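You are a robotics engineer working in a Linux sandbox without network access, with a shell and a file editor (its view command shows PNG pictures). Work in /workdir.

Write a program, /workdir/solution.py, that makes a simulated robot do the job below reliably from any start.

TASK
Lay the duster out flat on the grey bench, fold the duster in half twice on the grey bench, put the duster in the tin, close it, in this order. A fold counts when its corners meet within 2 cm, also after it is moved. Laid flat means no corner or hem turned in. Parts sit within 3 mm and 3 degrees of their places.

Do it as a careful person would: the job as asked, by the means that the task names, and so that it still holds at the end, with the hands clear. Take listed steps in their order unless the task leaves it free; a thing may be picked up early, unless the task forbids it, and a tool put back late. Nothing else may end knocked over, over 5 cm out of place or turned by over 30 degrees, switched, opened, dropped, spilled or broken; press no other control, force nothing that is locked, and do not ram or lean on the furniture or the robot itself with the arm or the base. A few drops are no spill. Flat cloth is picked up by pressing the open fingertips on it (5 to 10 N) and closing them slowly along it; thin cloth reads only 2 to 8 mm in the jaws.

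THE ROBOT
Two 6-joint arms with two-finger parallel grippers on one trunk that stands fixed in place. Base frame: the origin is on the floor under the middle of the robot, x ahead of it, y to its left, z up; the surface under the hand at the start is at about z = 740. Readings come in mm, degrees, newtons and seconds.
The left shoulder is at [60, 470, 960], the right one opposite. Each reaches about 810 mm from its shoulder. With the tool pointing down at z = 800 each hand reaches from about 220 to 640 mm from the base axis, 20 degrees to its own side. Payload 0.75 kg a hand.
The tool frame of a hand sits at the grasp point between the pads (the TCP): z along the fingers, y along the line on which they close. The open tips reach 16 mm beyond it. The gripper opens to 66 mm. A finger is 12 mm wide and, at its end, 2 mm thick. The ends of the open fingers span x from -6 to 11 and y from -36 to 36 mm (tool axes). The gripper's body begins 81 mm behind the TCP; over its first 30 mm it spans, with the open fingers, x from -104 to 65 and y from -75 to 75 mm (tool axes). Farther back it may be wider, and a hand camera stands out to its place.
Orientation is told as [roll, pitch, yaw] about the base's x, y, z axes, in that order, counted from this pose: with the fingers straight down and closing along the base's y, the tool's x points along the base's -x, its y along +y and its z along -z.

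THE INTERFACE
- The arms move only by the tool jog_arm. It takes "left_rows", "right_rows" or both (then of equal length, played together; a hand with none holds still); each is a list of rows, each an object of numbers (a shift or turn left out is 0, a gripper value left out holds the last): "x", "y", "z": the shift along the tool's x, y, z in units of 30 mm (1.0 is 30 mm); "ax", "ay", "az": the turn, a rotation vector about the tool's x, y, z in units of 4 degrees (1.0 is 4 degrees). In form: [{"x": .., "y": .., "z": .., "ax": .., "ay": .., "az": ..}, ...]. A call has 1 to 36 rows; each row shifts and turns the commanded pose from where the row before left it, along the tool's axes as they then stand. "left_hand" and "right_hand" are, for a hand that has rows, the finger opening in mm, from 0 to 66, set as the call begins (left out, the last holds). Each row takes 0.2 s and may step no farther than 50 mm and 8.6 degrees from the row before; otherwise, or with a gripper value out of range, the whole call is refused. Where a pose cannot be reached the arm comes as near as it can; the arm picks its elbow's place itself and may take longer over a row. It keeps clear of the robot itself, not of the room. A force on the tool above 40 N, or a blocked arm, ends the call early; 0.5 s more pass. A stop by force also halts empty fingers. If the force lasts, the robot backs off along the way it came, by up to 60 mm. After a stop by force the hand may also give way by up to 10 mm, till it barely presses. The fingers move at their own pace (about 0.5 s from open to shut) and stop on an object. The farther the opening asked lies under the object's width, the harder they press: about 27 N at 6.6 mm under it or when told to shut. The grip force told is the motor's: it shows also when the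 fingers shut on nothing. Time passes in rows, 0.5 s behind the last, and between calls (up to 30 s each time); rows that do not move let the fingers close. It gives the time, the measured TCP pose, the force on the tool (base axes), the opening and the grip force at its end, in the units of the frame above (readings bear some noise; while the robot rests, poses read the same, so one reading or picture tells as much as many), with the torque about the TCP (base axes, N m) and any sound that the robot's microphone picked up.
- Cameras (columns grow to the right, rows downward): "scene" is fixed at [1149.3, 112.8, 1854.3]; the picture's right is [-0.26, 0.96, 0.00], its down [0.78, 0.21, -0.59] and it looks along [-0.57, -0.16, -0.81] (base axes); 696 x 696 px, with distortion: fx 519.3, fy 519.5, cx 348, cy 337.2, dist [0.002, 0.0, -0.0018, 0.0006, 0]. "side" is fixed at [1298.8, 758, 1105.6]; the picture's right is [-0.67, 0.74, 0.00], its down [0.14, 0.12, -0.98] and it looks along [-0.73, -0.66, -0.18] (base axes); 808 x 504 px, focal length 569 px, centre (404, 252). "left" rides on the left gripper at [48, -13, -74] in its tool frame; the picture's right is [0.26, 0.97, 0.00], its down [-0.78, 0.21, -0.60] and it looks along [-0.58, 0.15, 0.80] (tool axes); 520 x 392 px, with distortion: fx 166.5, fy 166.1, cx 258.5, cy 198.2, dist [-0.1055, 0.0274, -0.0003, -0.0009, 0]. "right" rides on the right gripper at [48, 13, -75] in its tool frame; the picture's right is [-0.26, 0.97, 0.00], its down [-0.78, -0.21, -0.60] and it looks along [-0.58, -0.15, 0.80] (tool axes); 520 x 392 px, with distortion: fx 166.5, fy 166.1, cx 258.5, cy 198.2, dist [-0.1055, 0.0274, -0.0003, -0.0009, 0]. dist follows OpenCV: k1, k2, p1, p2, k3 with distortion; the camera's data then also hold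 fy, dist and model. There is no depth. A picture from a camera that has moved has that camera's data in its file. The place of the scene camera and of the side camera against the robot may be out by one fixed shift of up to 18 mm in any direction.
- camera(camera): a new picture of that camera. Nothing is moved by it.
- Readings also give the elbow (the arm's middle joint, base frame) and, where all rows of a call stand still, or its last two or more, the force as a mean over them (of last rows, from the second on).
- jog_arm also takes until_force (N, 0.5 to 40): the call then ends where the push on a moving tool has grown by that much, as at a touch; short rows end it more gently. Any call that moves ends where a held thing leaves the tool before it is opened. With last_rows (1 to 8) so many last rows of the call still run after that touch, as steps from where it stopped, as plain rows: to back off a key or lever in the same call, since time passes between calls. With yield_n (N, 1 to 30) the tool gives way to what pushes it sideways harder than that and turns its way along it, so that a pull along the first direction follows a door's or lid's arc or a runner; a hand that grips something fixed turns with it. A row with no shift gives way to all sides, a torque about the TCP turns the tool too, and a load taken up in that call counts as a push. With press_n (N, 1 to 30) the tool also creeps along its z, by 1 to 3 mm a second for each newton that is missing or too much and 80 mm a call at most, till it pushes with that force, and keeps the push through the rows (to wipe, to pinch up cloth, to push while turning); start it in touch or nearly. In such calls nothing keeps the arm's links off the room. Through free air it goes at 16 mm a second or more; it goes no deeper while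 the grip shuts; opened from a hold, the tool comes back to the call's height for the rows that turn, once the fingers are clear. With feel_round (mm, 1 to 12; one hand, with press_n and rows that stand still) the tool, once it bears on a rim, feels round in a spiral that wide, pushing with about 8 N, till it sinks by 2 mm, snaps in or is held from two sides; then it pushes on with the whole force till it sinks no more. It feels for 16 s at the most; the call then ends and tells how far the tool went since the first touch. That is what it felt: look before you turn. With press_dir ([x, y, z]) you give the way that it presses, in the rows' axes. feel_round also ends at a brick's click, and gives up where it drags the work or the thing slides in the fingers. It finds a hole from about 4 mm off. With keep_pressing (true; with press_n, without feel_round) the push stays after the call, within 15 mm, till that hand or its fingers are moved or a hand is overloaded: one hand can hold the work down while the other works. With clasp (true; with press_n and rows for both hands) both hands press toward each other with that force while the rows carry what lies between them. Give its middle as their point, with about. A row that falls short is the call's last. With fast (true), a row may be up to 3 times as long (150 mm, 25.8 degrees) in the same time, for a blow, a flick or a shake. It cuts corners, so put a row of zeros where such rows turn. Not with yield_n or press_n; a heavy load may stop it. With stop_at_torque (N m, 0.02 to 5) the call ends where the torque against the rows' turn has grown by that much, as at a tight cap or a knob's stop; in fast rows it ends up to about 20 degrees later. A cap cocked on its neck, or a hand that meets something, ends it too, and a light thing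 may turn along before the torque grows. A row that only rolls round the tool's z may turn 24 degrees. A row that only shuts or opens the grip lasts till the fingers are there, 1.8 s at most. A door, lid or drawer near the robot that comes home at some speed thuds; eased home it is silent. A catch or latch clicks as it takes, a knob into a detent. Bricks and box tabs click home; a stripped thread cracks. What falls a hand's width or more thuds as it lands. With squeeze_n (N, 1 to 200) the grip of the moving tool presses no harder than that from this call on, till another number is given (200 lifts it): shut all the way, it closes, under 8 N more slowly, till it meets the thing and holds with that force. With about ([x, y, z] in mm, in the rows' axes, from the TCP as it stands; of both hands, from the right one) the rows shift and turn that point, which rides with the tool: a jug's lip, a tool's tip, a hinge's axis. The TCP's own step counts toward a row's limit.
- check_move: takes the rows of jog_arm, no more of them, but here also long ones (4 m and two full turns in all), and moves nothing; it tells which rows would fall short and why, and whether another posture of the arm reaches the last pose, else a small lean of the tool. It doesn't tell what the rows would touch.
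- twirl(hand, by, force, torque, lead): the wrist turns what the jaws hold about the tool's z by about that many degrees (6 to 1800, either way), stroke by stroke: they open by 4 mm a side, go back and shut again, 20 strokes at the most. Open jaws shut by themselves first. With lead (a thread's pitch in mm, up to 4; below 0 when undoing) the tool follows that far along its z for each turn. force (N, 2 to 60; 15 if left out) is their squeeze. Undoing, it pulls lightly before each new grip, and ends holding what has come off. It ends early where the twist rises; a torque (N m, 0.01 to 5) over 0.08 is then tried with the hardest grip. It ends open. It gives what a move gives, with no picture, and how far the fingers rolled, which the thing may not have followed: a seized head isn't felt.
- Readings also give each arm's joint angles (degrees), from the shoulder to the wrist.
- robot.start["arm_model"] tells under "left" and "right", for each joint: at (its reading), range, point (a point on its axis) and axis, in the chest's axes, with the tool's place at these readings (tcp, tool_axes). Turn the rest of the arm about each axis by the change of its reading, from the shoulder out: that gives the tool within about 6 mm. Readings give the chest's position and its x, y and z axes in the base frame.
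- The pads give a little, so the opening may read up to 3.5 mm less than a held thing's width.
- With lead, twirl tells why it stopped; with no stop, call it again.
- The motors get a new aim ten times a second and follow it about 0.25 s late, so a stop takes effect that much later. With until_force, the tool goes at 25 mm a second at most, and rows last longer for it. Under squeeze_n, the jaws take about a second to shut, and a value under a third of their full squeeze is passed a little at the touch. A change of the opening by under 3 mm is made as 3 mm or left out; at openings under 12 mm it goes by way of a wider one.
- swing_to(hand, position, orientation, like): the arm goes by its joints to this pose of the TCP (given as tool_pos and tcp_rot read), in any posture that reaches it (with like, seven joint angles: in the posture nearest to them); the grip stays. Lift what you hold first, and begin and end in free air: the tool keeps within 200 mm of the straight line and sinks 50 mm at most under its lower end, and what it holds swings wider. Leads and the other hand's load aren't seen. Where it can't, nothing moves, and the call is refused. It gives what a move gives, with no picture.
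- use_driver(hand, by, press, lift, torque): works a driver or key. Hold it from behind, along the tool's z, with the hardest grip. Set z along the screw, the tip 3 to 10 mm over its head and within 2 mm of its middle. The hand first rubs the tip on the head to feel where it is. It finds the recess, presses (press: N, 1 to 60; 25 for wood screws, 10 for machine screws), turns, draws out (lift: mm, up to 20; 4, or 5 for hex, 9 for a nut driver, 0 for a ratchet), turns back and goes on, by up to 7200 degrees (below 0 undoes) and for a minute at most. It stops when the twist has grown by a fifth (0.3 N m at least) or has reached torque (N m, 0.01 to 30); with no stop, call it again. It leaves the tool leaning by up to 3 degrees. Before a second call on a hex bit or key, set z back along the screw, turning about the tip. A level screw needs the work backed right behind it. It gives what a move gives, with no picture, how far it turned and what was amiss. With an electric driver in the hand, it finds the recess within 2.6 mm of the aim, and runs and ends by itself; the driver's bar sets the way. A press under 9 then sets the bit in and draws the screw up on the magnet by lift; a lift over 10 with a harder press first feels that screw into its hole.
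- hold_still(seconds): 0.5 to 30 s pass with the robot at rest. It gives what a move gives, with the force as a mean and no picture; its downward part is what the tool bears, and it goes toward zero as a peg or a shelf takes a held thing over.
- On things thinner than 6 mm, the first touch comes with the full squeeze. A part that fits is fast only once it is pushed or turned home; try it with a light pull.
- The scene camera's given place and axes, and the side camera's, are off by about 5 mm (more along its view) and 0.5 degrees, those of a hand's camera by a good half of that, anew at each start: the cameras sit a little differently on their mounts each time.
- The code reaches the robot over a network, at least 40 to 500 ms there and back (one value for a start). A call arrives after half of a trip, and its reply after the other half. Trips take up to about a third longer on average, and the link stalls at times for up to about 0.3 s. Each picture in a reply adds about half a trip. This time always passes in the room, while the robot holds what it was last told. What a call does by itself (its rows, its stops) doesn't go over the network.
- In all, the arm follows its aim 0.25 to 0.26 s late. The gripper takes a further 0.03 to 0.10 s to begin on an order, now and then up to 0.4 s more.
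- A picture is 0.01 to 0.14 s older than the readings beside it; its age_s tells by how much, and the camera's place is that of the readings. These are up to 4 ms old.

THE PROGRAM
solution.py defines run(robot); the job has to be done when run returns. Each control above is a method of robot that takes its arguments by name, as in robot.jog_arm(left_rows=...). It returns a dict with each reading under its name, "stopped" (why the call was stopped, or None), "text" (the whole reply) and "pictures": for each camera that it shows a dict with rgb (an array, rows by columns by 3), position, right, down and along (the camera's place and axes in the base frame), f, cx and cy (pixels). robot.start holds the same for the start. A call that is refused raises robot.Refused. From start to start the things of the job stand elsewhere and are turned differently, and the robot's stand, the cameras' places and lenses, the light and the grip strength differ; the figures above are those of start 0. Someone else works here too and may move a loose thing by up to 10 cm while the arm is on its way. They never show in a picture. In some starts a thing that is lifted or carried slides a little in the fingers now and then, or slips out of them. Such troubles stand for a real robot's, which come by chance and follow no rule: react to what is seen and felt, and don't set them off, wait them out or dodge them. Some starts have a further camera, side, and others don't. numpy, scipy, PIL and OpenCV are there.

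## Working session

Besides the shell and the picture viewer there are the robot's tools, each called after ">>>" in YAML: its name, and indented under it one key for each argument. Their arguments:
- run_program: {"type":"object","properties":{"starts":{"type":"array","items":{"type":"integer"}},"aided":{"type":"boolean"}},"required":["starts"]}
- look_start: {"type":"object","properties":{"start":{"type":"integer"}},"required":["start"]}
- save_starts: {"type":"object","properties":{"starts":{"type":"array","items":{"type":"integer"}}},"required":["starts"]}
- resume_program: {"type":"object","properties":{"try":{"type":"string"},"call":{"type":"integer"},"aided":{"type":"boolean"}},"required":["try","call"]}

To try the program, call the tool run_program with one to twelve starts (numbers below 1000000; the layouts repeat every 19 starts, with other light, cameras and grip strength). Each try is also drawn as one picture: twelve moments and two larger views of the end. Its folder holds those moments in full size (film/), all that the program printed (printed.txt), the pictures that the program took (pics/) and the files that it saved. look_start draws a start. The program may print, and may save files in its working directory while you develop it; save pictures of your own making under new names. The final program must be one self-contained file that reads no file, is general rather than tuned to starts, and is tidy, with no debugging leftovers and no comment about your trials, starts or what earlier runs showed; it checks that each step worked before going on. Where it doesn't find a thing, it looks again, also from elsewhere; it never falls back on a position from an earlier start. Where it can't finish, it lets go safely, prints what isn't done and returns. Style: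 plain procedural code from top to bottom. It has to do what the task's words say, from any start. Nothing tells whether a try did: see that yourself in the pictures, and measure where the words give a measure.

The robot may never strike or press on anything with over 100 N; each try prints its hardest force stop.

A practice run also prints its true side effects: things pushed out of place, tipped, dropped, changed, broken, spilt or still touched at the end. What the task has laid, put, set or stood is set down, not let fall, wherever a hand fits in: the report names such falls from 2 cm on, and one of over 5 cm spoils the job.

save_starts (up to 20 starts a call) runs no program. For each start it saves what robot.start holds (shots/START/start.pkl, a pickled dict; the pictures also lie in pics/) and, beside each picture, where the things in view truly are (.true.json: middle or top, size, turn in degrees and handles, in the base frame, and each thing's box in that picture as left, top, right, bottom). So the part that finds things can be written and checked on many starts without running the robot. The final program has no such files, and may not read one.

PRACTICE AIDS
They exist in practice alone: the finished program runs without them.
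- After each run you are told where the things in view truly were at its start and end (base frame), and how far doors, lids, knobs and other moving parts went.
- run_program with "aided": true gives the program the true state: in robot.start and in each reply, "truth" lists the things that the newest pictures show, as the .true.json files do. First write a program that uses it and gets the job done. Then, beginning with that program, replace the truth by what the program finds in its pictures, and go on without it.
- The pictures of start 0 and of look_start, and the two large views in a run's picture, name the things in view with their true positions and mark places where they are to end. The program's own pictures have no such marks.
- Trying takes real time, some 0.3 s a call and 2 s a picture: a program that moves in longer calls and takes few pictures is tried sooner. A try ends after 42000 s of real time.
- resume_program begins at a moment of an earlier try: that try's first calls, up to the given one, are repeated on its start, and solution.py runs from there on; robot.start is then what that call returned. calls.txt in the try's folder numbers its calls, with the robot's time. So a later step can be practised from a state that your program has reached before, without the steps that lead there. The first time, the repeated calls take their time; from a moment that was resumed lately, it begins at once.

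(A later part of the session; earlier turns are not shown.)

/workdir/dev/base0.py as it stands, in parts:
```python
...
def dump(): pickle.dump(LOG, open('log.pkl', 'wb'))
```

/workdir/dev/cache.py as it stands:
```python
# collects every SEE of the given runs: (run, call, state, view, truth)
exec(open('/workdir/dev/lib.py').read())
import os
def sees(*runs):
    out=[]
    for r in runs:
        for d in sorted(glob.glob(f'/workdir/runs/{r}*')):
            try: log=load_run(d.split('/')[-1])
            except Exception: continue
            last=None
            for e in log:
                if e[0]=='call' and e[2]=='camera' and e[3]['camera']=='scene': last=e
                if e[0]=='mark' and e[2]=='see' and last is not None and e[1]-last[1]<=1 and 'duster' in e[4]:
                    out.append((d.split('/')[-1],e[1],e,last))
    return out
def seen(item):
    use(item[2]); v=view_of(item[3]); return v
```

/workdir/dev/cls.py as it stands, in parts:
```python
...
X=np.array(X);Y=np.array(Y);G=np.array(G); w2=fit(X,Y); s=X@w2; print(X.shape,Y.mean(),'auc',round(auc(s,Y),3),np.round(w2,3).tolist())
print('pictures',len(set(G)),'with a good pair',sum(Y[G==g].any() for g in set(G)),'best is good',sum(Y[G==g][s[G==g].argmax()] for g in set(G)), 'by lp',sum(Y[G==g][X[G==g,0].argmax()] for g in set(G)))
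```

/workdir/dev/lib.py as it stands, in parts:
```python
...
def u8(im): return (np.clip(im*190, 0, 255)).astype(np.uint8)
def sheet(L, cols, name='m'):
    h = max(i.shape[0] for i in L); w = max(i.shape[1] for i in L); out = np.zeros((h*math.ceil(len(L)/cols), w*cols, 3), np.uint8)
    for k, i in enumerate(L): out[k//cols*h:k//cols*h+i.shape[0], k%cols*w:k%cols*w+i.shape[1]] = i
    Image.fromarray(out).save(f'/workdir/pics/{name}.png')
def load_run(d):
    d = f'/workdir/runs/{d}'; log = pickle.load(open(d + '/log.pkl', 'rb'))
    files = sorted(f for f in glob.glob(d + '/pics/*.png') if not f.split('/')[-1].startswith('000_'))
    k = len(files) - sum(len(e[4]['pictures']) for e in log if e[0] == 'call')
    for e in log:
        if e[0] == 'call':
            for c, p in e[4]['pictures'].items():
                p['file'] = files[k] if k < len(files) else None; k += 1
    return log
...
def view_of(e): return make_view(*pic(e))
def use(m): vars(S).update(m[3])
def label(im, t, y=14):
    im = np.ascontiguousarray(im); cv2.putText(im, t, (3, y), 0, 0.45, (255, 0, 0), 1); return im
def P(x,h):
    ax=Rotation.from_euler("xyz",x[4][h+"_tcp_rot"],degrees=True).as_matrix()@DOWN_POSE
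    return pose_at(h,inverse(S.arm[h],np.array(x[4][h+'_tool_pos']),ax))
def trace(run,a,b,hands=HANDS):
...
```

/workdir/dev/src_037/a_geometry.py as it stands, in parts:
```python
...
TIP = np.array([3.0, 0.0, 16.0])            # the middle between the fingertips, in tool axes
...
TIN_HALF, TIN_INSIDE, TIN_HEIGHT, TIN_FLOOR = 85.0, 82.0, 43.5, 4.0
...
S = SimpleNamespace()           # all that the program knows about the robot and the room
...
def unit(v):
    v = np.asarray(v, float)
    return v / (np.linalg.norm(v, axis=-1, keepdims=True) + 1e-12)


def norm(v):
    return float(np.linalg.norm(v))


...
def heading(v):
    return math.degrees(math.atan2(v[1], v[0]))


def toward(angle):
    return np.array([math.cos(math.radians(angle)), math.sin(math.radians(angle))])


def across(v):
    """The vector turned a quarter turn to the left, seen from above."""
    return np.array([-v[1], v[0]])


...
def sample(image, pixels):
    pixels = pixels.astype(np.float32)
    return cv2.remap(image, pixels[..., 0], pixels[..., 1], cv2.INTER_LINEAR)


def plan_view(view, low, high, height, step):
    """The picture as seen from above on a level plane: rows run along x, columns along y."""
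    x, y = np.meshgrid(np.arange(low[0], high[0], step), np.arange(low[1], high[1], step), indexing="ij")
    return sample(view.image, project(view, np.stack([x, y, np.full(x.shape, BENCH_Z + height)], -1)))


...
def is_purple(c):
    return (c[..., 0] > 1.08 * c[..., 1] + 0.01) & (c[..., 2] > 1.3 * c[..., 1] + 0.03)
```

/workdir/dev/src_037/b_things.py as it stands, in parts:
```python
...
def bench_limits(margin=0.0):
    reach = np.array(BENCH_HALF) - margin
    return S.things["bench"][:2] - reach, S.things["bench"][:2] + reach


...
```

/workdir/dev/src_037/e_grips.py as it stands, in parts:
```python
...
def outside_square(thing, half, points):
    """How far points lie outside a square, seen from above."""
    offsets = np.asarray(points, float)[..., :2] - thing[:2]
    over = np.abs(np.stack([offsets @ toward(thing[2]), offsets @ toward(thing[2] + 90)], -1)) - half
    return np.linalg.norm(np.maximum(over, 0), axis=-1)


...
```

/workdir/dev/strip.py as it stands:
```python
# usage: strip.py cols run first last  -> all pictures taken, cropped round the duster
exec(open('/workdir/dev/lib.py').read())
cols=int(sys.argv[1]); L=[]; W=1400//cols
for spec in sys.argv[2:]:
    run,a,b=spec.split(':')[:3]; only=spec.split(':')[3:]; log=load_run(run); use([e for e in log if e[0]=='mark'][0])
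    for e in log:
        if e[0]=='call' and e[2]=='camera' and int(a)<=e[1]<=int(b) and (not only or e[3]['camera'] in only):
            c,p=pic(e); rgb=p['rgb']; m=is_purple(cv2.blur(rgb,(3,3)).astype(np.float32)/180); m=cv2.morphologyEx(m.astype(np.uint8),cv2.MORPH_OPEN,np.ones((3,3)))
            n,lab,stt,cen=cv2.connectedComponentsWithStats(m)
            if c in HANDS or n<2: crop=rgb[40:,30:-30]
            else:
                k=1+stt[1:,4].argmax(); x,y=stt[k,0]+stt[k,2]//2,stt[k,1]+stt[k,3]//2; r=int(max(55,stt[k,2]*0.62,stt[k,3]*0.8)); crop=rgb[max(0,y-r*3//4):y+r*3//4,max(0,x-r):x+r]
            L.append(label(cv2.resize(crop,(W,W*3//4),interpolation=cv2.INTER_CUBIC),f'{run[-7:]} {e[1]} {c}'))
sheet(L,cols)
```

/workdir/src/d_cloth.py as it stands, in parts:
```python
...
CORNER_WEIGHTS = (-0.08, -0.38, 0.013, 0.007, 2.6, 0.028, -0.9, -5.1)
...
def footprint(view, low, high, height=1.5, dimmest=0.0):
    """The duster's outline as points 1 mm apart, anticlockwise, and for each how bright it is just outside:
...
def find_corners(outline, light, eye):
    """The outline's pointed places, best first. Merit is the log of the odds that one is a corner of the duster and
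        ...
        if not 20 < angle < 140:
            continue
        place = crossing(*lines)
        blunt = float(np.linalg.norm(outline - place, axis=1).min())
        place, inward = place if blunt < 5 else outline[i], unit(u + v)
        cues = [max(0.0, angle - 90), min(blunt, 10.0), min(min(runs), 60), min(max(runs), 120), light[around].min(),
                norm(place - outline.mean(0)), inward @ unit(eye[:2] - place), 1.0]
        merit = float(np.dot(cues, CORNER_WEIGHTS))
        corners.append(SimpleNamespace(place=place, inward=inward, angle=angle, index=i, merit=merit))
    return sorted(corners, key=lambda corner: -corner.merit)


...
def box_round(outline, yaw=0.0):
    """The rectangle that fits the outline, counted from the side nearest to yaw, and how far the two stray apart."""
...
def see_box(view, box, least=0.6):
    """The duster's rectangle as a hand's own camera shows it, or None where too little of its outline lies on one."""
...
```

```bash
cd /workdir && python3 dev/strip.py 6 037_start6:96:128 037_start8:182:211 037_start0:202:229 037_start13:131:159 037_start15:313:340; cat > /tmp/t.py <<'E'
exec(open('/workdir/dev/lib.py').read())
trace('037_start6',100,122)
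trace('037_start8',184,206,['left'])
E
python3 /tmp/t.py | cut -c1-200
```

```text
100 134s l [397.3 135.6   9.6] yaw-92 z[ 0.1 -0. ] F1 g56.0 r [384.2 -93.8   9.4] yaw89 z[ 0.3 12. ] F-0 g56.0  
101 135s l [397.9 137.7   8.2] yaw-92 z[-0.1 -0. ] F-1 g56.0 r [383.7 -93.5   9.3] yaw89 z[ 0.1 12.1] F1 g56.0  
102 136s l [398.  138.9   2.7] yaw-92 z[ 0.2 -0.2] F2 g56.0 r [385.8 -93.5   3.1] yaw89 z[ 0.3 11.9] F2 g56.0  
103 138s l [398.2 138.6   2. ] yaw-92 z[ 0.4 -0.4] F11 g56.3 r [389.9 -88.6  -0.8] yaw88 z[ 0.8 12.6] F11 g56.1  
104 139s l [398.  138.6   2.1] yaw-92 z[ 0.3 -0.4] F10 g56.1 r [382.3 -98.1  -1.6] yaw88 z[ 0.1 11.5] F6 g55.9  
105 140s l [398.  138.6   2.1] yaw-92 z[ 0.3 -0.4] F10 g56.1 r [382.6 -98.3   4. ] yaw88 z[ 0.1 11.6] F-2 g56.0  
106 141s l [398.  138.6   2.1] yaw-92 z[ 0.3 -0.4] F9 g56.1 r [379.5 -97.6   8.9] yaw88 z[ 0.4 11.7] F-2 g56.0  
107 142s l [397.9 138.6   2.1] yaw-92 z[ 0.3 -0.4] F9 g56.1 r [382.5 -94.2   6.6] yaw89 z[ 0.6 12.6] F2 g56.0  
108 144s l [398.1 138.6   2. ] yaw-92 z[ 0.4 -0.4] F9 g56.1 r [385.  -92.5  -1.3] yaw89 z[ 0.6 12.8] F14 g56.6  
109 146s l [398.  138.2   1.8] yaw-92 z[-0.2 -0.1] F4 g56.0 r [386.2 -91.8  -1.1] yaw88 z[ 0.1 13. ] F2 g55.4 stopped in row 2 (right hand): the held thing left the tool; the commanded pose is now the
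110 148s l [400.7 135.6   1.9] yaw-92 z[ 0.5 -0.7] F12 g7.6 r [393.4 -86.5  -1.5] yaw88 z[ 1.2 14. ] F11 g6.3  
111 150s l [395.9 139.1   5.9] yaw-92 z[0.3 0.2] F-2 g1.7 r [385.8 -91.7   4.1] yaw89 z[ 0.5 11.8] F-2 g0.0  
112 151s l [395.7 139.1   6.1] yaw-92 z[0.3 0.2] F-3 g1.7 r [382.2 -94.7   9. ] yaw88 z[ 0.1 11.7] F2 g56.1  
113 152s l [395.6 139.1   6.2] yaw-92 z[0.3 0.2] F-2 g1.7 r [385.8 -93.6   9.7] yaw89 z[ 0.5 11.9] F2 g56.1  
114 153s l [395.5 139.1   6.3] yaw-92 z[0.3 0.2] F-2 g1.7 r [386.9 -92.7   2.7] yaw88 z[ 0.6 12. ] F2 g56.1  
115 155s l [395.7 138.9   6.7] yaw-92 z[0.3 0.2] F-2 g1.7 r [387.8 -92.5  -1.4] yaw88 z[ 0.5 12.1] F10 g56.8  
116 156s l [395.6 138.9   6.8] yaw-92 z[0.3 0.2] F-1 g1.7 r [389.  -90.3  -1.2] yaw88 z[-0.2 12.2] F6 g56.0  
117 157s l [395.5 138.8   6.9] yaw-92 z[0.3 0.2] F-2 g1.7 r [390.4 -90.3  -1.1] yaw88 z[ 0.8 12.6] F11 g56.3  
118 158s l [395.4 138.8   7. ] yaw-92 z[0.3 0.2] F-3 g1.7 r [390.6 -90.   -1.2] yaw88 z[-0.1 12.6] F11 g55.7  
119 159s l [395.4 138.8   7.1] yaw-92 z[0.3 0.2] F-2 g1.7 r [391.5 -89.7  -1.2] yaw88 z[ 0.8 12.5] F9 g56.1  
120 161s l [394.9 138.8   7.1] yaw-92 z[0.3 0.2] F-1 g1.7 r [389.1 -87.7  -1.6] yaw88 z[ 0.7 12.7] F11 g7.3  
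121 163s l [394.8 138.7   7.3] yaw-92 z[0.3 0.2] F-2 g1.7 r [386.8 -91.1  -0.7] yaw89 z[ 0.6 12. ] F0 g1.7  
122 cam side [[291, 169, 741], [266, -78, 744], [470, -107, 741], [493, 141, 741]]
184 260s l [336.1  27.8  10.4] yaw1 z[ 0.2 -0.3] F2 g55.8  
185 260s l [336.1  32.4   7.6] yaw1 z[-0.2  0.1] F-1 g55.8  
186 261s l [337.3  33.2   1.6] yaw1 z[ 0.4 -0.1] F2 g55.8  
187 263s l [337.7  32.6  -0.2] yaw1 z[ 0.5 -0.1] F11 g56.1  
188 264s l [339.1  30.4  -0.1] yaw2 z[0.6 0.3] F7 g55.5  
189 266s l [339.1  29.6  -0.1] yaw1 z[ 0.7 -0.3] F10 g56.1  
190 267s l [340.9  27.   -0.4] yaw1 z[0.6 0.4] F12 g55.5  
191 268s l [341.   26.7  -0.2] yaw1 z[ 1.  -0.4] F9 g55.8  
192 270s l [342.1  26.6  -0.2] yaw1 z[ 1.  -0.7] F8 g6.2  
193 271s l [338.9  30.2   0.6] yaw1 z[ 0.5 -0.3] F1 g1.9  
194 274s l [296.1  33.8  25.9] yaw2 z[-0.3  0.2] F1 g1.9  
195 276s l [295.6  33.9  24.4] yaw2 z[-0.4  0.3] F1 g36.0  
196 cam side [[402, 143, 742], [405, 144, 741], [408, -74, 741], [406, -74, 742]]
197 278s l [356.6  31.4  16.2] yaw1 z[0.  0.1] F1 g36.0  
198 279s l [356.4  31.9  16.8] yaw1 z[-0.2  0.4] F-2 g36.0  
199 280s l [358.6  32.1  16.3] yaw2 z[-0.2 -0. ] F-1 g36.0  
200 281s l [358.6  34.1  15.1] yaw2 z[0.  0.1] F-2 g36.0  
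201 cam left [[401, 147, 741], [405, 147, 741], [407, -78, 741], [405, -77, 742]]
202 282s l [358.4  34.8  15.5] yaw1 z[0.1 0.4] F0 g2.5  
203 cam left [[431, 117, 742], [431, 117, 741], [395, -79, 741], [393, -75, 742]]
204 cam side [[431, 117, 742], [431, 117, 741], [395, -79, 741], [393, -75, 742]]
205 291s l [291.  192.7  75.2] yaw10 z[-4.8 30.4] F0 g2.5  
206 293s l [301.4 132.2  17.6] yaw10 z[-5.9 35.6] F3 g2.5  
```

View /workdir/pics/m.png

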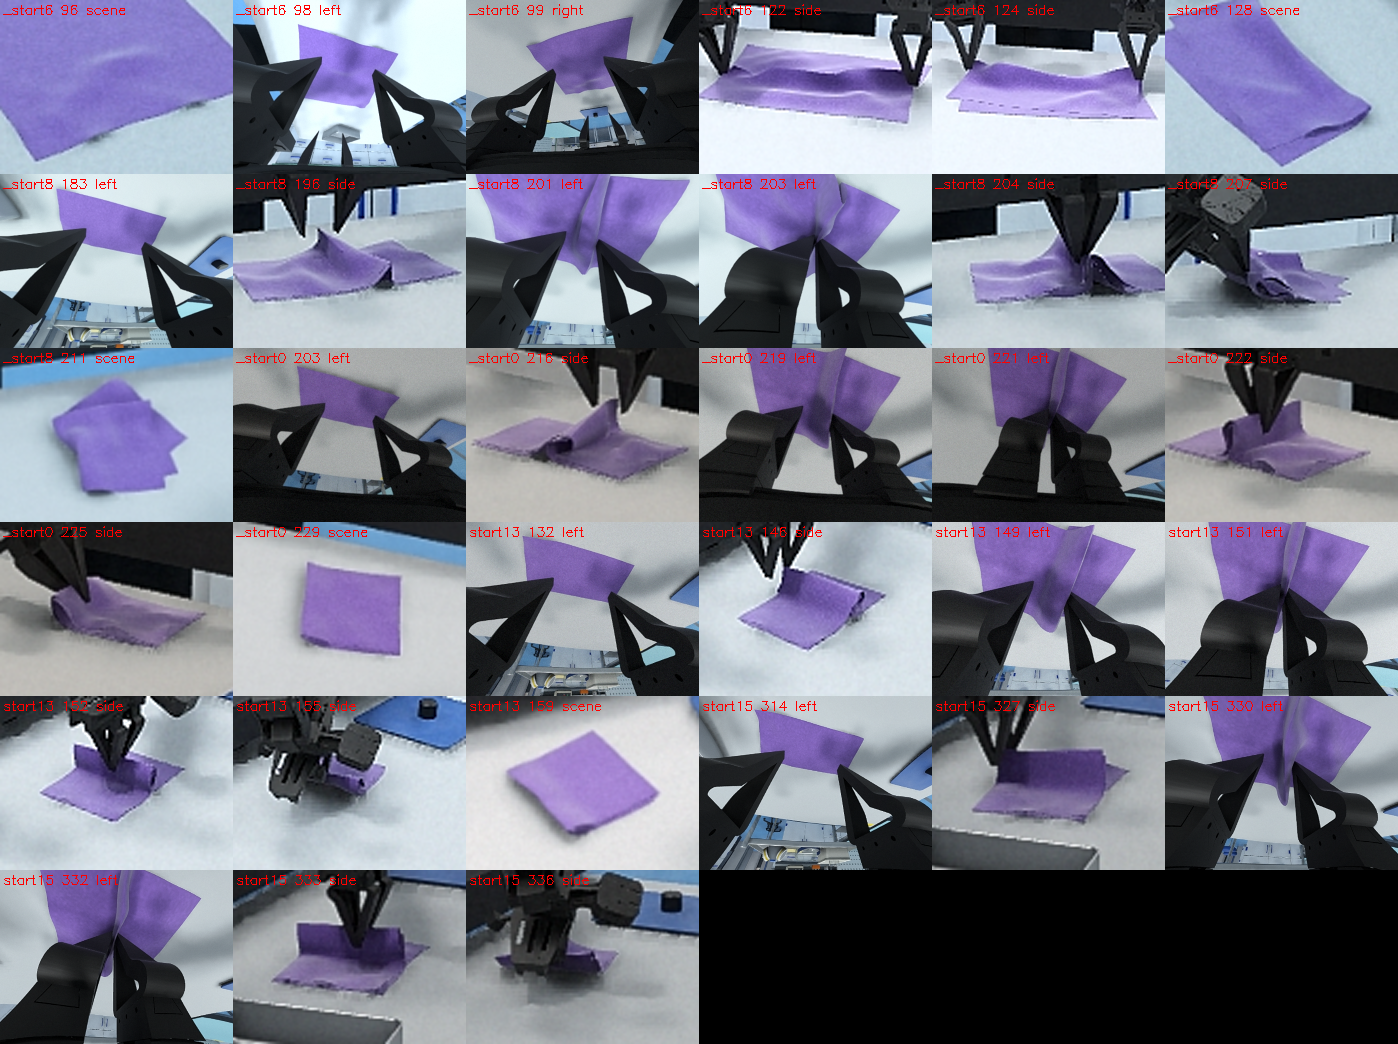

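```bash
cd /workdir && cat > /tmp/t.py <<'E'
exec(open('/workdir/dev/lib.py').read())
for d in sorted(glob.glob('/workdir/runs/03[2-7]*')):
    run=d.split('/')[-1]; log=load_run(run)
    for k,e in enumerate(log):
        if e[0]=='mark' and e[2]=='ridge':
            use(e); out=[]
            for x in log[k:k+70]:
                if x[0]=='mark' and x[2] in('fold2','packet','see'): break
                if x[0]!='call': continue
                if x[2]=='camera':
                    t=[t for t in x[4].get('truth') or [] if t['name']=='duster']
                    if t: C=np.array(t[0]['own_corners']); out.append(f"[{np.ptp(C[:,1]):.0f} top{t[0]['top_z']-740:.0f}]")
                else:
                    g=x[4]['left_finger_gap']
                    if g<50: out.append(f"g{g}/z{P(x,'left')[0][2]-740:.0f}")
            print(run,e[1],*out)
E
python3 /tmp/t.py | cut -c1-250
```

```text
032_start10 184 g6.2/z-1 g2.1/z0 g2.1/z62 [201 top58]
032_start2 174 g8.1/z2 g2.6/z4 g2.6/z59 [204 top49]
032_start4 179 g6.4/z1 g2.0/z1 g2.0/z63 [225 top44]
032_start6 333 g5.0/z2 g2.0/z16 g2.0/z62 [201 top59]
032_start8 289 g6.5/z-0 g1.9/z0 g1.9/z61 [234 top47]
035_start12 112 g7.1/z2 g2.5/z13 g2.5/z61 [148 top26] [148 top26]
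035_start14 147 g7.2/z1 g2.4/z1 g2.4/z60 [148 top29] [148 top29]
035_start14 278 g6.5/z1 g2.2/z1 g2.2/z56 [158 top16] [158 top16]
035_start17 161 g7.2/z3 g2.4/z6 g2.4/z60 [160 top14] [160 top14]
035_start17 255 g7.6/z3 g3.1/z9 g3.1/z61 [167 top14] [167 top14]
035_start18 187 g7.6/z1 g2.2/z3 g2.2/z58 [163 top22] [163 top22]
035_start9 108 g6.6/z0 g2.6/z0 g2.6/z55 [168 top45] [168 top45]
037_start0 203 g6.7/z0 g2.2/z0 g2.2/z25 g36.2/z24 [178 top41] g36.2/z15 g36.2/z19 [179 top41] g2.9/z19 [163 top43] [163 top43]
037_start13 132 g7.8/z1 g2.8/z5 g2.8/z34 g35.6/z34 [178 top37] g35.6/z16 g35.6/z18 [178 top39] g3.1/z18 [167 top42] [167 top42]
037_start15 314 g6.1/z-0 g2.2/z-0 g2.0/z25 g36.0/z23 [166 top46] g36.0/z16 g36.0/z17 [166 top47] g2.8/z17 [159 top47] [159 top47]
037_start16 136 g5.5/z3 g2.5/z9 g2.5/z32 g35.6/z30 [176 top43] g35.6/z17 g35.6/z19 g35.6/z15 g35.6/z16 [176 top43] g2.9/z18 [166 top46] [166 top46]
037_start16 367
037_start6 344 g7.3/z1 g2.2/z4 g2.2/z29 g36.3/z26 [174 top44] g36.3/z17 g36.3/z18 [174 top44] g2.9/z18 [166 top45] [166 top45]
037_start8 183 g6.2/z-0 g1.9/z1 g1.9/z26 g36.0/z24 [218 top35] g36.0/z16 g36.0/z17 g36.0/z16 g36.0/z15 [225 top34] g2.5/z16 [196 top47] [196 top47]
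037_start9 389
```

```bash
cd /workdir && cat > /tmp/a.py <<'E'
exec(open('/workdir/dev/lib.py').read())
L=[]
for run in ('037_start8','037_start0','037_start13','037_start15','037_start16','037_start6'):
    log=load_run(run); k=[i for i,e in enumerate(log) if e[0]=='mark' and e[2]=='ridge'][0]; use(log[k])
    cams=[e for e in log[k:k+60] if e[0]=='call' and e[2]=='camera' and e[3]['camera']=='left'][:2]
    f1=[e for e in log[:k] if e[0]=='note' and e[2][0]=='pinch'][-1]; print(run,f1[2])
    for e in cams:
        v=view_of(e); c=v.tcp[:2]; plan=u8(plan_view(v,c-[110,140],c+[110,140],3,1.0)); plan=np.ascontiguousarray(plan)
        for p in [t for t in e[4]['truth'] if t['name']=='duster'][0]['own_corners']: cv2.circle(plan,(int(p[1]-c[1]+140),int(p[0]-c[0]+110)),3,(255,0,0))
        L.append(label(cv2.resize(plan,None,fx=1.25,fy=1.25),f'{run} {e[1]}'))
sheet(L,4)
E
python3 /tmp/a.py
```

```text
037_start8 ('pinch', [1.9, 1.9])
037_start0 ('pinch', [1.9, 2.4])
037_start13 ('pinch', [2.2, 1.6])
037_start15 ('pinch', [1.7, 1.7])
037_start16 ('pinch', [2.0, 2.1])
037_start6 ('pinch', [1.7, 2.0])
```

View /workdir/pics/m.png

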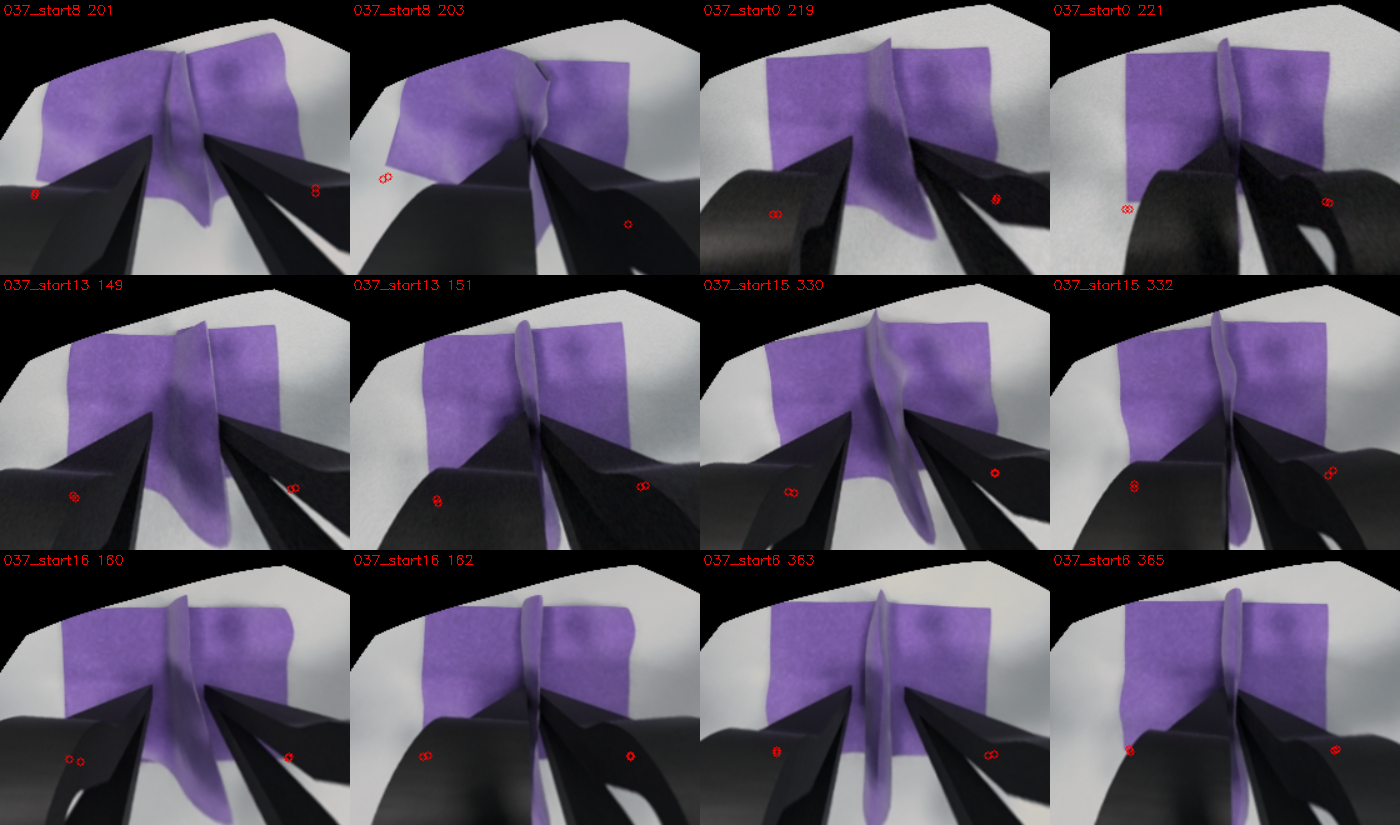

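```bash
cd /workdir && cat > /tmp/a.py <<'E'
exec(open('/workdir/dev/lib.py').read())
def halves_apart(view):
    middle, along = view.tcp[:2] + TIP * view.tool[:2, 2], unit(-view.tool[:2, 0])
    outline, light = footprint(view, middle - 160, middle + 160, 3.0)
    local = (outline[light > 0.45] - middle) @ np.array([along, across(along)]).T
    ends = [local[(abs(local[:, 0] + 18) < 28) & (side * local[:, 1] > 45)] for side in (1, -1)]
    F=[np.polyfit(*end.T, 1) for end in ends]
    return [len(e) for e in ends], F[0]*[100,1], F[1]*[100,1], np.polyval(sum(F), [-50.0, 50.0])
print([k for k in globals() if 'TIP' in k])
for run in ('037_start8','037_start0','037_start13','037_start15','037_start16','037_start6'):
    log=load_run(run); k=[i for i,e in enumerate(log) if e[0]=='mark' and e[2]=='ridge'][0]; use(log[k])
    cams=[e for e in log[k:k+60] if e[0]=='call' and e[2]=='camera' and e[3]['camera']=='left'][:2]
    for e in cams: print(run,e[1],*halves_apart(view_of(e)))
R=pickle.load(open('/tmp/R.pkl','rb'))
for r in R:
    C=np.array(r['D']['own_corners']); D=np.sort(np.linalg.norm(C[:,None]-C[None],axis=2)[np.triu_indices(4,1)]); o=r['o']
    if D[1]<60 and D[2]>200 and r['D']['lies_open']>0.46: b,s=box_round(o); print('strip',r['run'],r['n'],b[3:],round(s),D[:2].round())
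    if D[-1]<100 and r['D']['lies_open']<0.35 and C[:,1].mean()>-150: s=cv2.minAreaRect(o.astype(np.float32))[1]; print('packet',r['run'],r['n'],np.sort(s),round(cv2.contourArea(o.astype(np.float32))/np.prod(s),2),D[-1].round())
for run,n in (('037_start0',254),('037_start13',184),('037_start16',194)):
    log=load_run(run); m=[e for e in log if e[0]=='mark' and e[1]==n][0]; use(m)
    e=[e for e in log if e[0]=='call' and e[1]==n][0]; v=view_of(e); tin=S.things['tin']
    for dim in (0.55,0.62,0.68,0.75):
        o=footprint(v,tin[:2]-200,tin[:2]+200,TIN_FLOOR+4,dim)[0]; s=cv2.minAreaRect(o.astype(np.float32))[1]; print('tin',run,dim,np.sort(s),round(cv2.contourArea(o.astype(np.float32))/np.prod(s),2),outside_square(tin,TIN_INSIDE,o).max().round(1))
E
python3 /tmp/a.py
```

```text
['TIP']Traceback (most recent call last):
  File "/tmp/a.py", line 13, in <module>
    for e in cams: print(run,e[1],*halves_apart(view_of(e)))
                                   ~~~~~~~~~~~~^^^^^^^^^^^^
  File "/tmp/a.py", line 3, in halves_apart
    middle, along = view.tcp[:2] + TIP * view.tool[:2, 2], unit(-view.tool[:2, 0])
                                   ~~~~^~~~~~~~~~~~~~~~~~
ValueError: operands could not be broadcast together with shapes (3,) (2,) 
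```

```bash
cd /workdir && grep -n "^TIP" src/a_geometry.py; sed -i 's/view.tcp\[:2\] + TIP \* view.tool\[:2, 2\]/(view.tcp + view.tool @ TIP)[:2]/' /tmp/a.py && python3 /tmp/a.py
```

```text
21:TIP = np.array([3.0, 0.0, 16.0])            # the middle between the fingertips, in tool axes
['TIP']
037_start8 201 [58, 51] [19.4 99.1] [  -7.7 -106.7] [-13.4  -1.7]
037_start8 203 [57, 54] [-4.4 81.4] [ -23.2 -105.3] [-10.  -37.7]
037_start0 219 [57, 56] [10.9 95.2] [  5.7 -84.7] [ 2.2 18.8]
037_start0 221 [57, 57] [-8.9 77.6] [  1.1 -79.7] [ 1.8 -6. ]
037_start13 149 [56, 56] [ 0.6 83. ] [ -1.6 -85.7] [-2.1 -3.2]
037_start13 151 [56, 57] [ 2.3 81.6] [  2.3 -80.5] [-1.2  3.4]
037_start15 330 [57, 57] [ 3.5 94.3] [  6.9 -81. ] [ 8.1 18.6]
037_start15 332 [56, 57] [-6.6 80.2] [  3.2 -82.4] [-0.5 -3.9]
037_start16 160 [57, 56] [-11.6  88.6] [  3.8 -89. ] [ 3.5 -4.4]
037_start16 162 [57, 57] [-10.2  82.1] [ -5.1 -82.9] [ 6.9 -8.4]
037_start6 363 [56, 56] [-5.1 88.2] [ -0.7 -85. ] [6.1 0.3]
037_start6 365 [56, 57] [-1.7 79.8] [ -1.7 -81.6] [-0.  -3.4]
strip 030_start13 184 [130.4 246.5] 27 [7. 8.]
strip 032_start10 182 [119.8 244.8] 7 [1. 4.]
packet 032_start10 217 [128.7 135.3] 0.91 15.0
strip 032_start2 172 [141.  245.6] 4 [7. 7.]
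packet 032_start2 207 [123.7 135.3] 0.88 11.0
strip 032_start4 177 [135.4 243.3] 9 [ 6. 12.]
packet 032_start5 215 [128.5 178.8] 0.69 100.0
packet 032_start5 222 [128.7 179.4] 0.68 100.0
strip 032_start6 331 [119.1 243.2] 3 [3. 4.]
packet 032_start6 364 [127.1 132.2] 0.91 13.0
strip 032_start7 105 [121.8 245.8] 18 [3. 5.]
strip 032_start7 108 [121.8 245.7] 18 [3. 5.]
packet 032_start7 217 [124.9 172.2] 0.67 91.0
strip 032_start8 186 [124.7 240.8] 15 [6. 6.]
strip 032_start8 189 [124.7 240.8] 15 [6. 6.]
strip 032_start8 287 [125.2 242.7] 13 [1. 8.]
packet 032_start8 319 [143.2 145.7] 0.8 67.0
packet 032_start9 329 [108.9 151. ] 0.73 85.0
strip 035_start12 110 [130.5 243.1] 8 [ 8. 11.]
strip 035_start14 145 [121.2 244.5] 15 [4. 4.]
strip 035_start14 276 [118.8 243.9] 6 [2. 5.]
strip 035_start14 335 [138.8 242.6] 21 [18. 33.]
strip 035_start17 159 [121.7 240.4] 9 [1. 8.]
strip 035_start17 253 [118.9 245.5] 6 [3. 5.]
strip 035_start18 185 [125.8 243.6] 9 [ 3. 10.]
strip 035_start18 267 [122.6 241.8] 17 [20. 31.]
strip 035_start18 302 [122.4 251.9] 24 [33. 33.]
strip 035_start18 329 [113.6 257.2] 16 [35. 40.]
strip 035_start9 106 [125.7 242.4] 12 [2. 9.]
packet 035_start9 147 [124.4 130.4] 0.9 14.0
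packet 035_start9 153 [123.9 130.6] 0.9 14.0
strip 037_start0 201 [126.8 240.7] 5 [5. 5.]
packet 037_start0 229 [122.8 126.7] 0.93 12.0
strip 037_start13 130 [120.5 241.9] 10 [ 4. 10.]
packet 037_start13 159 [119.4 130.1] 0.93 12.0
strip 037_start15 312 [120.4 241.1] 9 [3. 9.]
strip 037_start16 134 [126.4 243.6] 13 [ 5. 11.]
packet 037_start16 170 [128.2 135.1] 0.93 12.0
strip 037_start16 365 [132.6 246.1] 15 [1. 4.]
strip 037_start6 128 [127.7 253.9] 17 [26. 49.]
strip 037_start6 134 [127.9 253.7] 17 [26. 49.]
strip 037_start6 342 [120.1 247.1] 7 [1. 5.]
packet 037_start6 373 [123.7 135.9] 0.92 9.0
strip 037_start8 181 [119.9 242. ] 5 [2. 3.]
packet 037_start8 211 [146.3 169.1] 0.73 83.0
packet 037_start8 217 [146.3 169. ] 0.73 83.0
strip 037_start9 387 [119.5 244. ] 5 [4. 8.]
tin 037_start0 0.55 [122.6 126.7] 0.97 0.0
tin 037_start0 0.62 [122.4 126.4] 0.97 0.0
tin 037_start0 0.68 [122.2 126.3] 0.97 0.0
tin 037_start0 0.75 [122.1 126. ] 0.96 0.0
tin 037_start13 0.55 [124.1 129.6] 0.95 0.4
tin 037_start13 0.62 [124.1 128.6] 0.95 0.1
tin 037_start13 0.68 [124.1 128.3] 0.95 0.0
tin 037_start13 0.75 [124.2 127.5] 0.91 0.0
tin 037_start16 0.55 [123.  128.5] 0.96 0.0
tin 037_start16 0.62 [123.  127.9] 0.96 0.0
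tin 037_start16 0.68 [123.  127.2] 0.96 0.0
tin 037_start16 0.75 [123.7 125. ] 0.96 0.0
```

```bash
cd /workdir && cat > /tmp/a.py <<'E'
exec(open('/workdir/dev/lib.py').read())
def note(*a,**k): pass
for d in sorted(glob.glob('/workdir/runs/03[2-7]*')):
    run=d.split('/')[-1]; log=load_run(run); mk=None
    for k,e in enumerate(log):
        if e[0]=='mark': mk=e
        if e[0]=='note' and e[2][0]=='box' and e[2][2][3]<150:
            use(mk); c=[x for x in log[:k] if x[0]=='call'][-1]; v=view_of(c); b=see_box(v,e[2][2])
            C=np.array([t for t in c[4]['truth'] if t['name']=='duster'][0]['own_corners']); D=np.sort(np.linalg.norm(C[:,None]-C[None],axis=2)[np.triu_indices(4,1)])
            print(run,e[1],e[2][1],None if b is None else b[3:],D[:2].round() if D[-1]>100 else D[-1].round())
E
python3 /tmp/a.py
```

```text
032_start10 184 left [121.4 243.2] [1. 4.]
032_start10 206 left [124.6 176.1] [1. 3.]
032_start10 220 right [117.9 122.5] 15.0
032_start2 174 left [120.  248.5] [7. 7.]
032_start2 196 left [125.2 181.7] [2. 2.]
032_start2 210 right [115.3 124.1] 11.0
032_start4 179 left [117.1 243.1] [ 6. 12.]
032_start4 191 left [117.6 193.1] [3. 4.]
032_start6 333 left [121.2 243.9] [3. 4.]
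032_start6 351 left [123.5 174.2] [2. 2.]
032_start6 367 right [120.2 121.7] 13.0
032_start8 289 left [118.4 245.9] [1. 8.]
032_start8 307 left [120.8 197.7] [1. 4.]
032_start8 322 right [130.  125.5] 67.0
035_start12 112 left [116.1 244.9] [ 8. 11.]
035_start12 134 left [125.2 153.3] [2. 9.]
035_start14 147 left [121.8 245.2] [4. 4.]
035_start14 159 left [123.  153.9] [1. 2.]
035_start14 278 left [121.9 243.9] [2. 5.]
035_start14 291 left [122.4 162.3] [2. 7.]
035_start17 161 left [121.7 244.4] [1. 8.]
035_start17 170 left [123.5 161.6] [4. 6.]
035_start17 255 left [120.8 245.9] [3. 5.]
035_start17 275 left [122.4 163.9] [7. 8.]
035_start18 187 left [120.5 243. ] [ 3. 10.]
035_start18 209 left [121.  163.8] [3. 3.]
035_start9 108 left [118.2 240.5] [2. 9.]
035_start9 133 left [120.1 166. ] [4. 6.]
037_start0 203 left [118.9 241.2] [5. 5.]
037_start0 232 right [117.9 122.4] 12.0
037_start13 132 left [121.7 243.8] [ 4. 10.]
037_start13 162 right [122.2 125.6] 12.0
037_start15 314 left [121.6 242.2] [3. 9.]
037_start16 136 left [121.8 244.6] [ 5. 11.]
037_start16 173 right [119.9 119.5] 12.0
037_start16 367 left [120.9 247. ] [1. 4.]
037_start6 344 left [122.3 245. ] [1. 5.]
037_start6 376 right [118.6 121.9] 9.0
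037_start8 183 left [121.7 244.7] [2. 3.]
037_start9 389 left [121.4 242.2] [4. 8.]
```

```bash
cd /workdir && cat > dev/cls2.py <<'E'
exec(open('/workdir/dev/lib.py').read())
exec(open('/workdir/src/d_cloth.py').read().replace('index=i, merit=merit','index=i, merit=merit, cues=cues'))
from scipy.optimize import minimize
from scipy.stats import rankdata
R=pickle.load(open('/tmp/R.pkl','rb'))
def auc(s,Y): r=rankdata(s); return (r[Y].mean()-(Y.sum()+1)/2)/(~Y).sum()
def fit(X,Y):
    sc=X.std(0); sc[sc==0]=1; A=X/sc
    return minimize(lambda w:np.logaddexp(0,-(A@w)*(2*Y-1)).sum()+0.3*(w[:-1]**2).sum(),np.zeros(A.shape[1])).x/sc
# offset of each try: median over sharp corners near true ones
off={}
for r in R:
    r['cs']=find_corners(r['o'],r['l'],r['eye']); r['C']=np.array(r['D']['own_corners'],float)
    for c in r['cs']:
        d=c.place-r['C'][:,:2]; k=np.linalg.norm(d,axis=1).argmin()
        if norm(d[k])<22 and c.merit>0 and r['C'][k,2]<745: off.setdefault(r['run'],[]).append(d[k])
X=[];Y=[];vis=found=0
for r in R:
    o=r['o']; C=r['C'][:,:2]+(np.median(off[r['run']],0) if r['run'] in off else 0); r['Cxy']=C
    for c in r['cs']:
        dd=np.linalg.norm(C-c.place,axis=1); c.dist=dd.min(); c.k=dd.argmin()
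        if r['D']['lies_open']<0.9 and not 9<c.dist<15: X.append(c.cues); Y.append(c.dist<=9)
    for p in C:
        if np.linalg.norm(o-p,axis=1).min()<5 and r['D']['lies_open']<0.84: vis+=1; found+=any(norm(c.place-p)<10 for c in r['cs'])
X=np.array(X);Y=np.array(Y); w=fit(X,Y); print(X.shape,Y.mean(),vis,found,'auc old',round(auc(X@np.array(CORNER_WEIGHTS),Y),3),'new',round(auc(X@w,Y),3),np.round(w,3).tolist())
X=[];Y=[];G=[]
for n,r in enumerate(R):
    if r['D']['lies_open']>0.84: continue
    o=r['o']
    for c in r['cs']: c.merit=np.dot(c.cues,w)
    cs=sorted(r['cs'],key=lambda c:-c.merit)[:6]
    for a in cs:
        for b in cs:
            apart,hem=norm(b.place-a.place),(b.index-a.index)%len(o)
            if 90<apart and hem<0.55*len(o):
                lp=-np.logaddexp(0,-a.merit)-np.logaddexp(0,-b.merit)
                X.append([lp,max(0,hem-250),max(0,apart-245),apart,1]); Y.append(a.dist<15 and b.dist<15 and (a.k-b.k)%2==1); G.append(n)
X=np.array(X);Y=np.array(Y);G=np.array(G); w2=fit(X,Y); s=X@w2; print(X.shape,Y.mean(),'auc',round(auc(s,Y),3),np.round(w2,3).tolist())
print('pictures',len(set(G)),'with a good pair',sum(Y[G==g].any() for g in set(G)),'best is good',sum(Y[G==g][s[G==g].argmax()] for g in set(G)))
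E
python3 dev/cls2.py
```

```text
(1966, 8) 0.41963377416073244 736 557 auc old 0.859 new 0.879 [-0.087, -0.29, 0.001, -0.001, 5.401, 0.019, -1.389, -5.611]
(3734, 5) 0.10578468130690948 auc 0.919 [0.906, -0.053, -0.166, 0.013, -1.828]
pictures 365 with a good pair 225 best is good 174
```

```bash
cd /workdir && cat > /tmp/b.py <<'E'
exec(open('/workdir/dev/cache.py').read())
I=sees('03')
R=[]
for it in I:
    D=it[2][4]['duster']
    v=seen(it); o,l=footprint(v,*bench_limits(-30.0))
    if o is None: continue
    lo=o.min(0).round()-30; plan=plan_view(v,lo,o.max(0)+30,1.5,1.0)
    R.append(dict(run=it[0],n=it[1],o=o,l=l,eye=v.place,D=D,S=it[2][3],lo=lo,plan=plan.astype(np.float16)))
pickle.dump(R,open('/tmp/R.pkl','wb'))
E
python3 /tmp/b.py; cat > /tmp/c.py <<'E'
src=open('/workdir/dev/cls2.py').read()
exec(src[:src.index('X=[];Y=[];vis')])
X=[];Y=[]
for r in R:
    o=r['o']; C=r['C'][:,:2]+(np.median(off[r['run']],0) if r['run'] in off else 0); plan=r['plan'].astype(np.float32); n=len(o)
    g=cv2.GaussianBlur(plan[...,1],(0,0),1.5); med=np.median(g[is_purple(plan)]); l75=np.percentile(r['l'],75)
    for c in r['cs']:
        dist=np.linalg.norm(C-c.place,axis=1).min()
        if r['D']['lies_open']<0.9 and not 9<dist<15:
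            pts=np.array([c.place+d*toward(heading(c.inward)+s*c.angle*0.25) for d in (14,20,26,32,38) for s in (-1,0,1)])-r['lo']
            v=sample(g,pts[None,:,::-1])[0]/med
            ar=np.arange(c.index-12,c.index+13)%n; wide=np.arange(c.index-35,c.index+36)%n
            X.append(c.cues[:2]+c.cues[4:7]+[r['l'][ar].min()/l75, r['l'][wide].min()/l75, r['l'][ar].mean()/l75, v.std(), abs(v.mean()-1), v.mean(), abs(c.angle-88), 1.0]); Y.append(dist<=9)
X=np.array(X);Y=np.array(Y); names='ang blunt light far rise lightrel wide lmean std dev mean a88'.split()
def test(k):
    k=[names.index(x) for x in k.split()]+[-1]; w=fit(X[:,k],Y); print([names[i] for i in k[:-1]],round(auc(X[:,k]@w,Y),3),np.round(w,3).tolist())
test('ang blunt light far rise'); test('ang blunt lightrel far rise'); test('ang blunt lightrel wide far rise'); test('ang blunt lmean far rise'); test('ang blunt lightrel far rise std'); test('ang blunt lightrel far rise std dev'); test('ang blunt lightrel far rise std mean'); test(' '.join(names))
E
python3 /tmp/c.py
```

```text
['ang', 'blunt', 'light', 'far', 'rise'] 0.879 [-0.087, -0.288, 5.384, 0.019, -1.386, -5.592]
['ang', 'blunt', 'lightrel', 'far', 'rise'] 0.88 [-0.086, -0.287, 6.029, 0.022, -1.402, -6.232]
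['ang', 'blunt', 'lightrel', 'wide', 'far', 'rise'] 0.884 [-0.083, -0.231, 3.628, 2.811, 0.021, -1.586, -6.428]
['ang', 'blunt', 'lmean', 'far', 'rise'] 0.879 [-0.086, -0.309, 8.998, 0.023, -1.297, -9.545]
['ang', 'blunt', 'lightrel', 'far', 'rise', 'std'] 0.881 [-0.083, -0.265, 5.734, 0.021, -1.385, -2.53, -5.733]
['ang', 'blunt', 'lightrel', 'far', 'rise', 'std', 'dev'] 0.881 [-0.082, -0.266, 5.763, 0.021, -1.389, -2.723, 0.454, -5.823]
['ang', 'blunt', 'lightrel', 'far', 'rise', 'std', 'mean'] 0.886 [-0.081, -0.266, 5.332, 0.024, -1.436, -2.162, 2.667, -8.434]
['ang', 'blunt', 'light', 'far', 'rise', 'lightrel', 'wide', 'lmean', 'std', 'dev', 'mean', 'a88'] 0.89 [-0.092, -0.272, 1.812, 0.023, -1.626, 0.359, 2.419, 2.265, -1.186, 0.614, 2.32, 0.012, -9.503]
```

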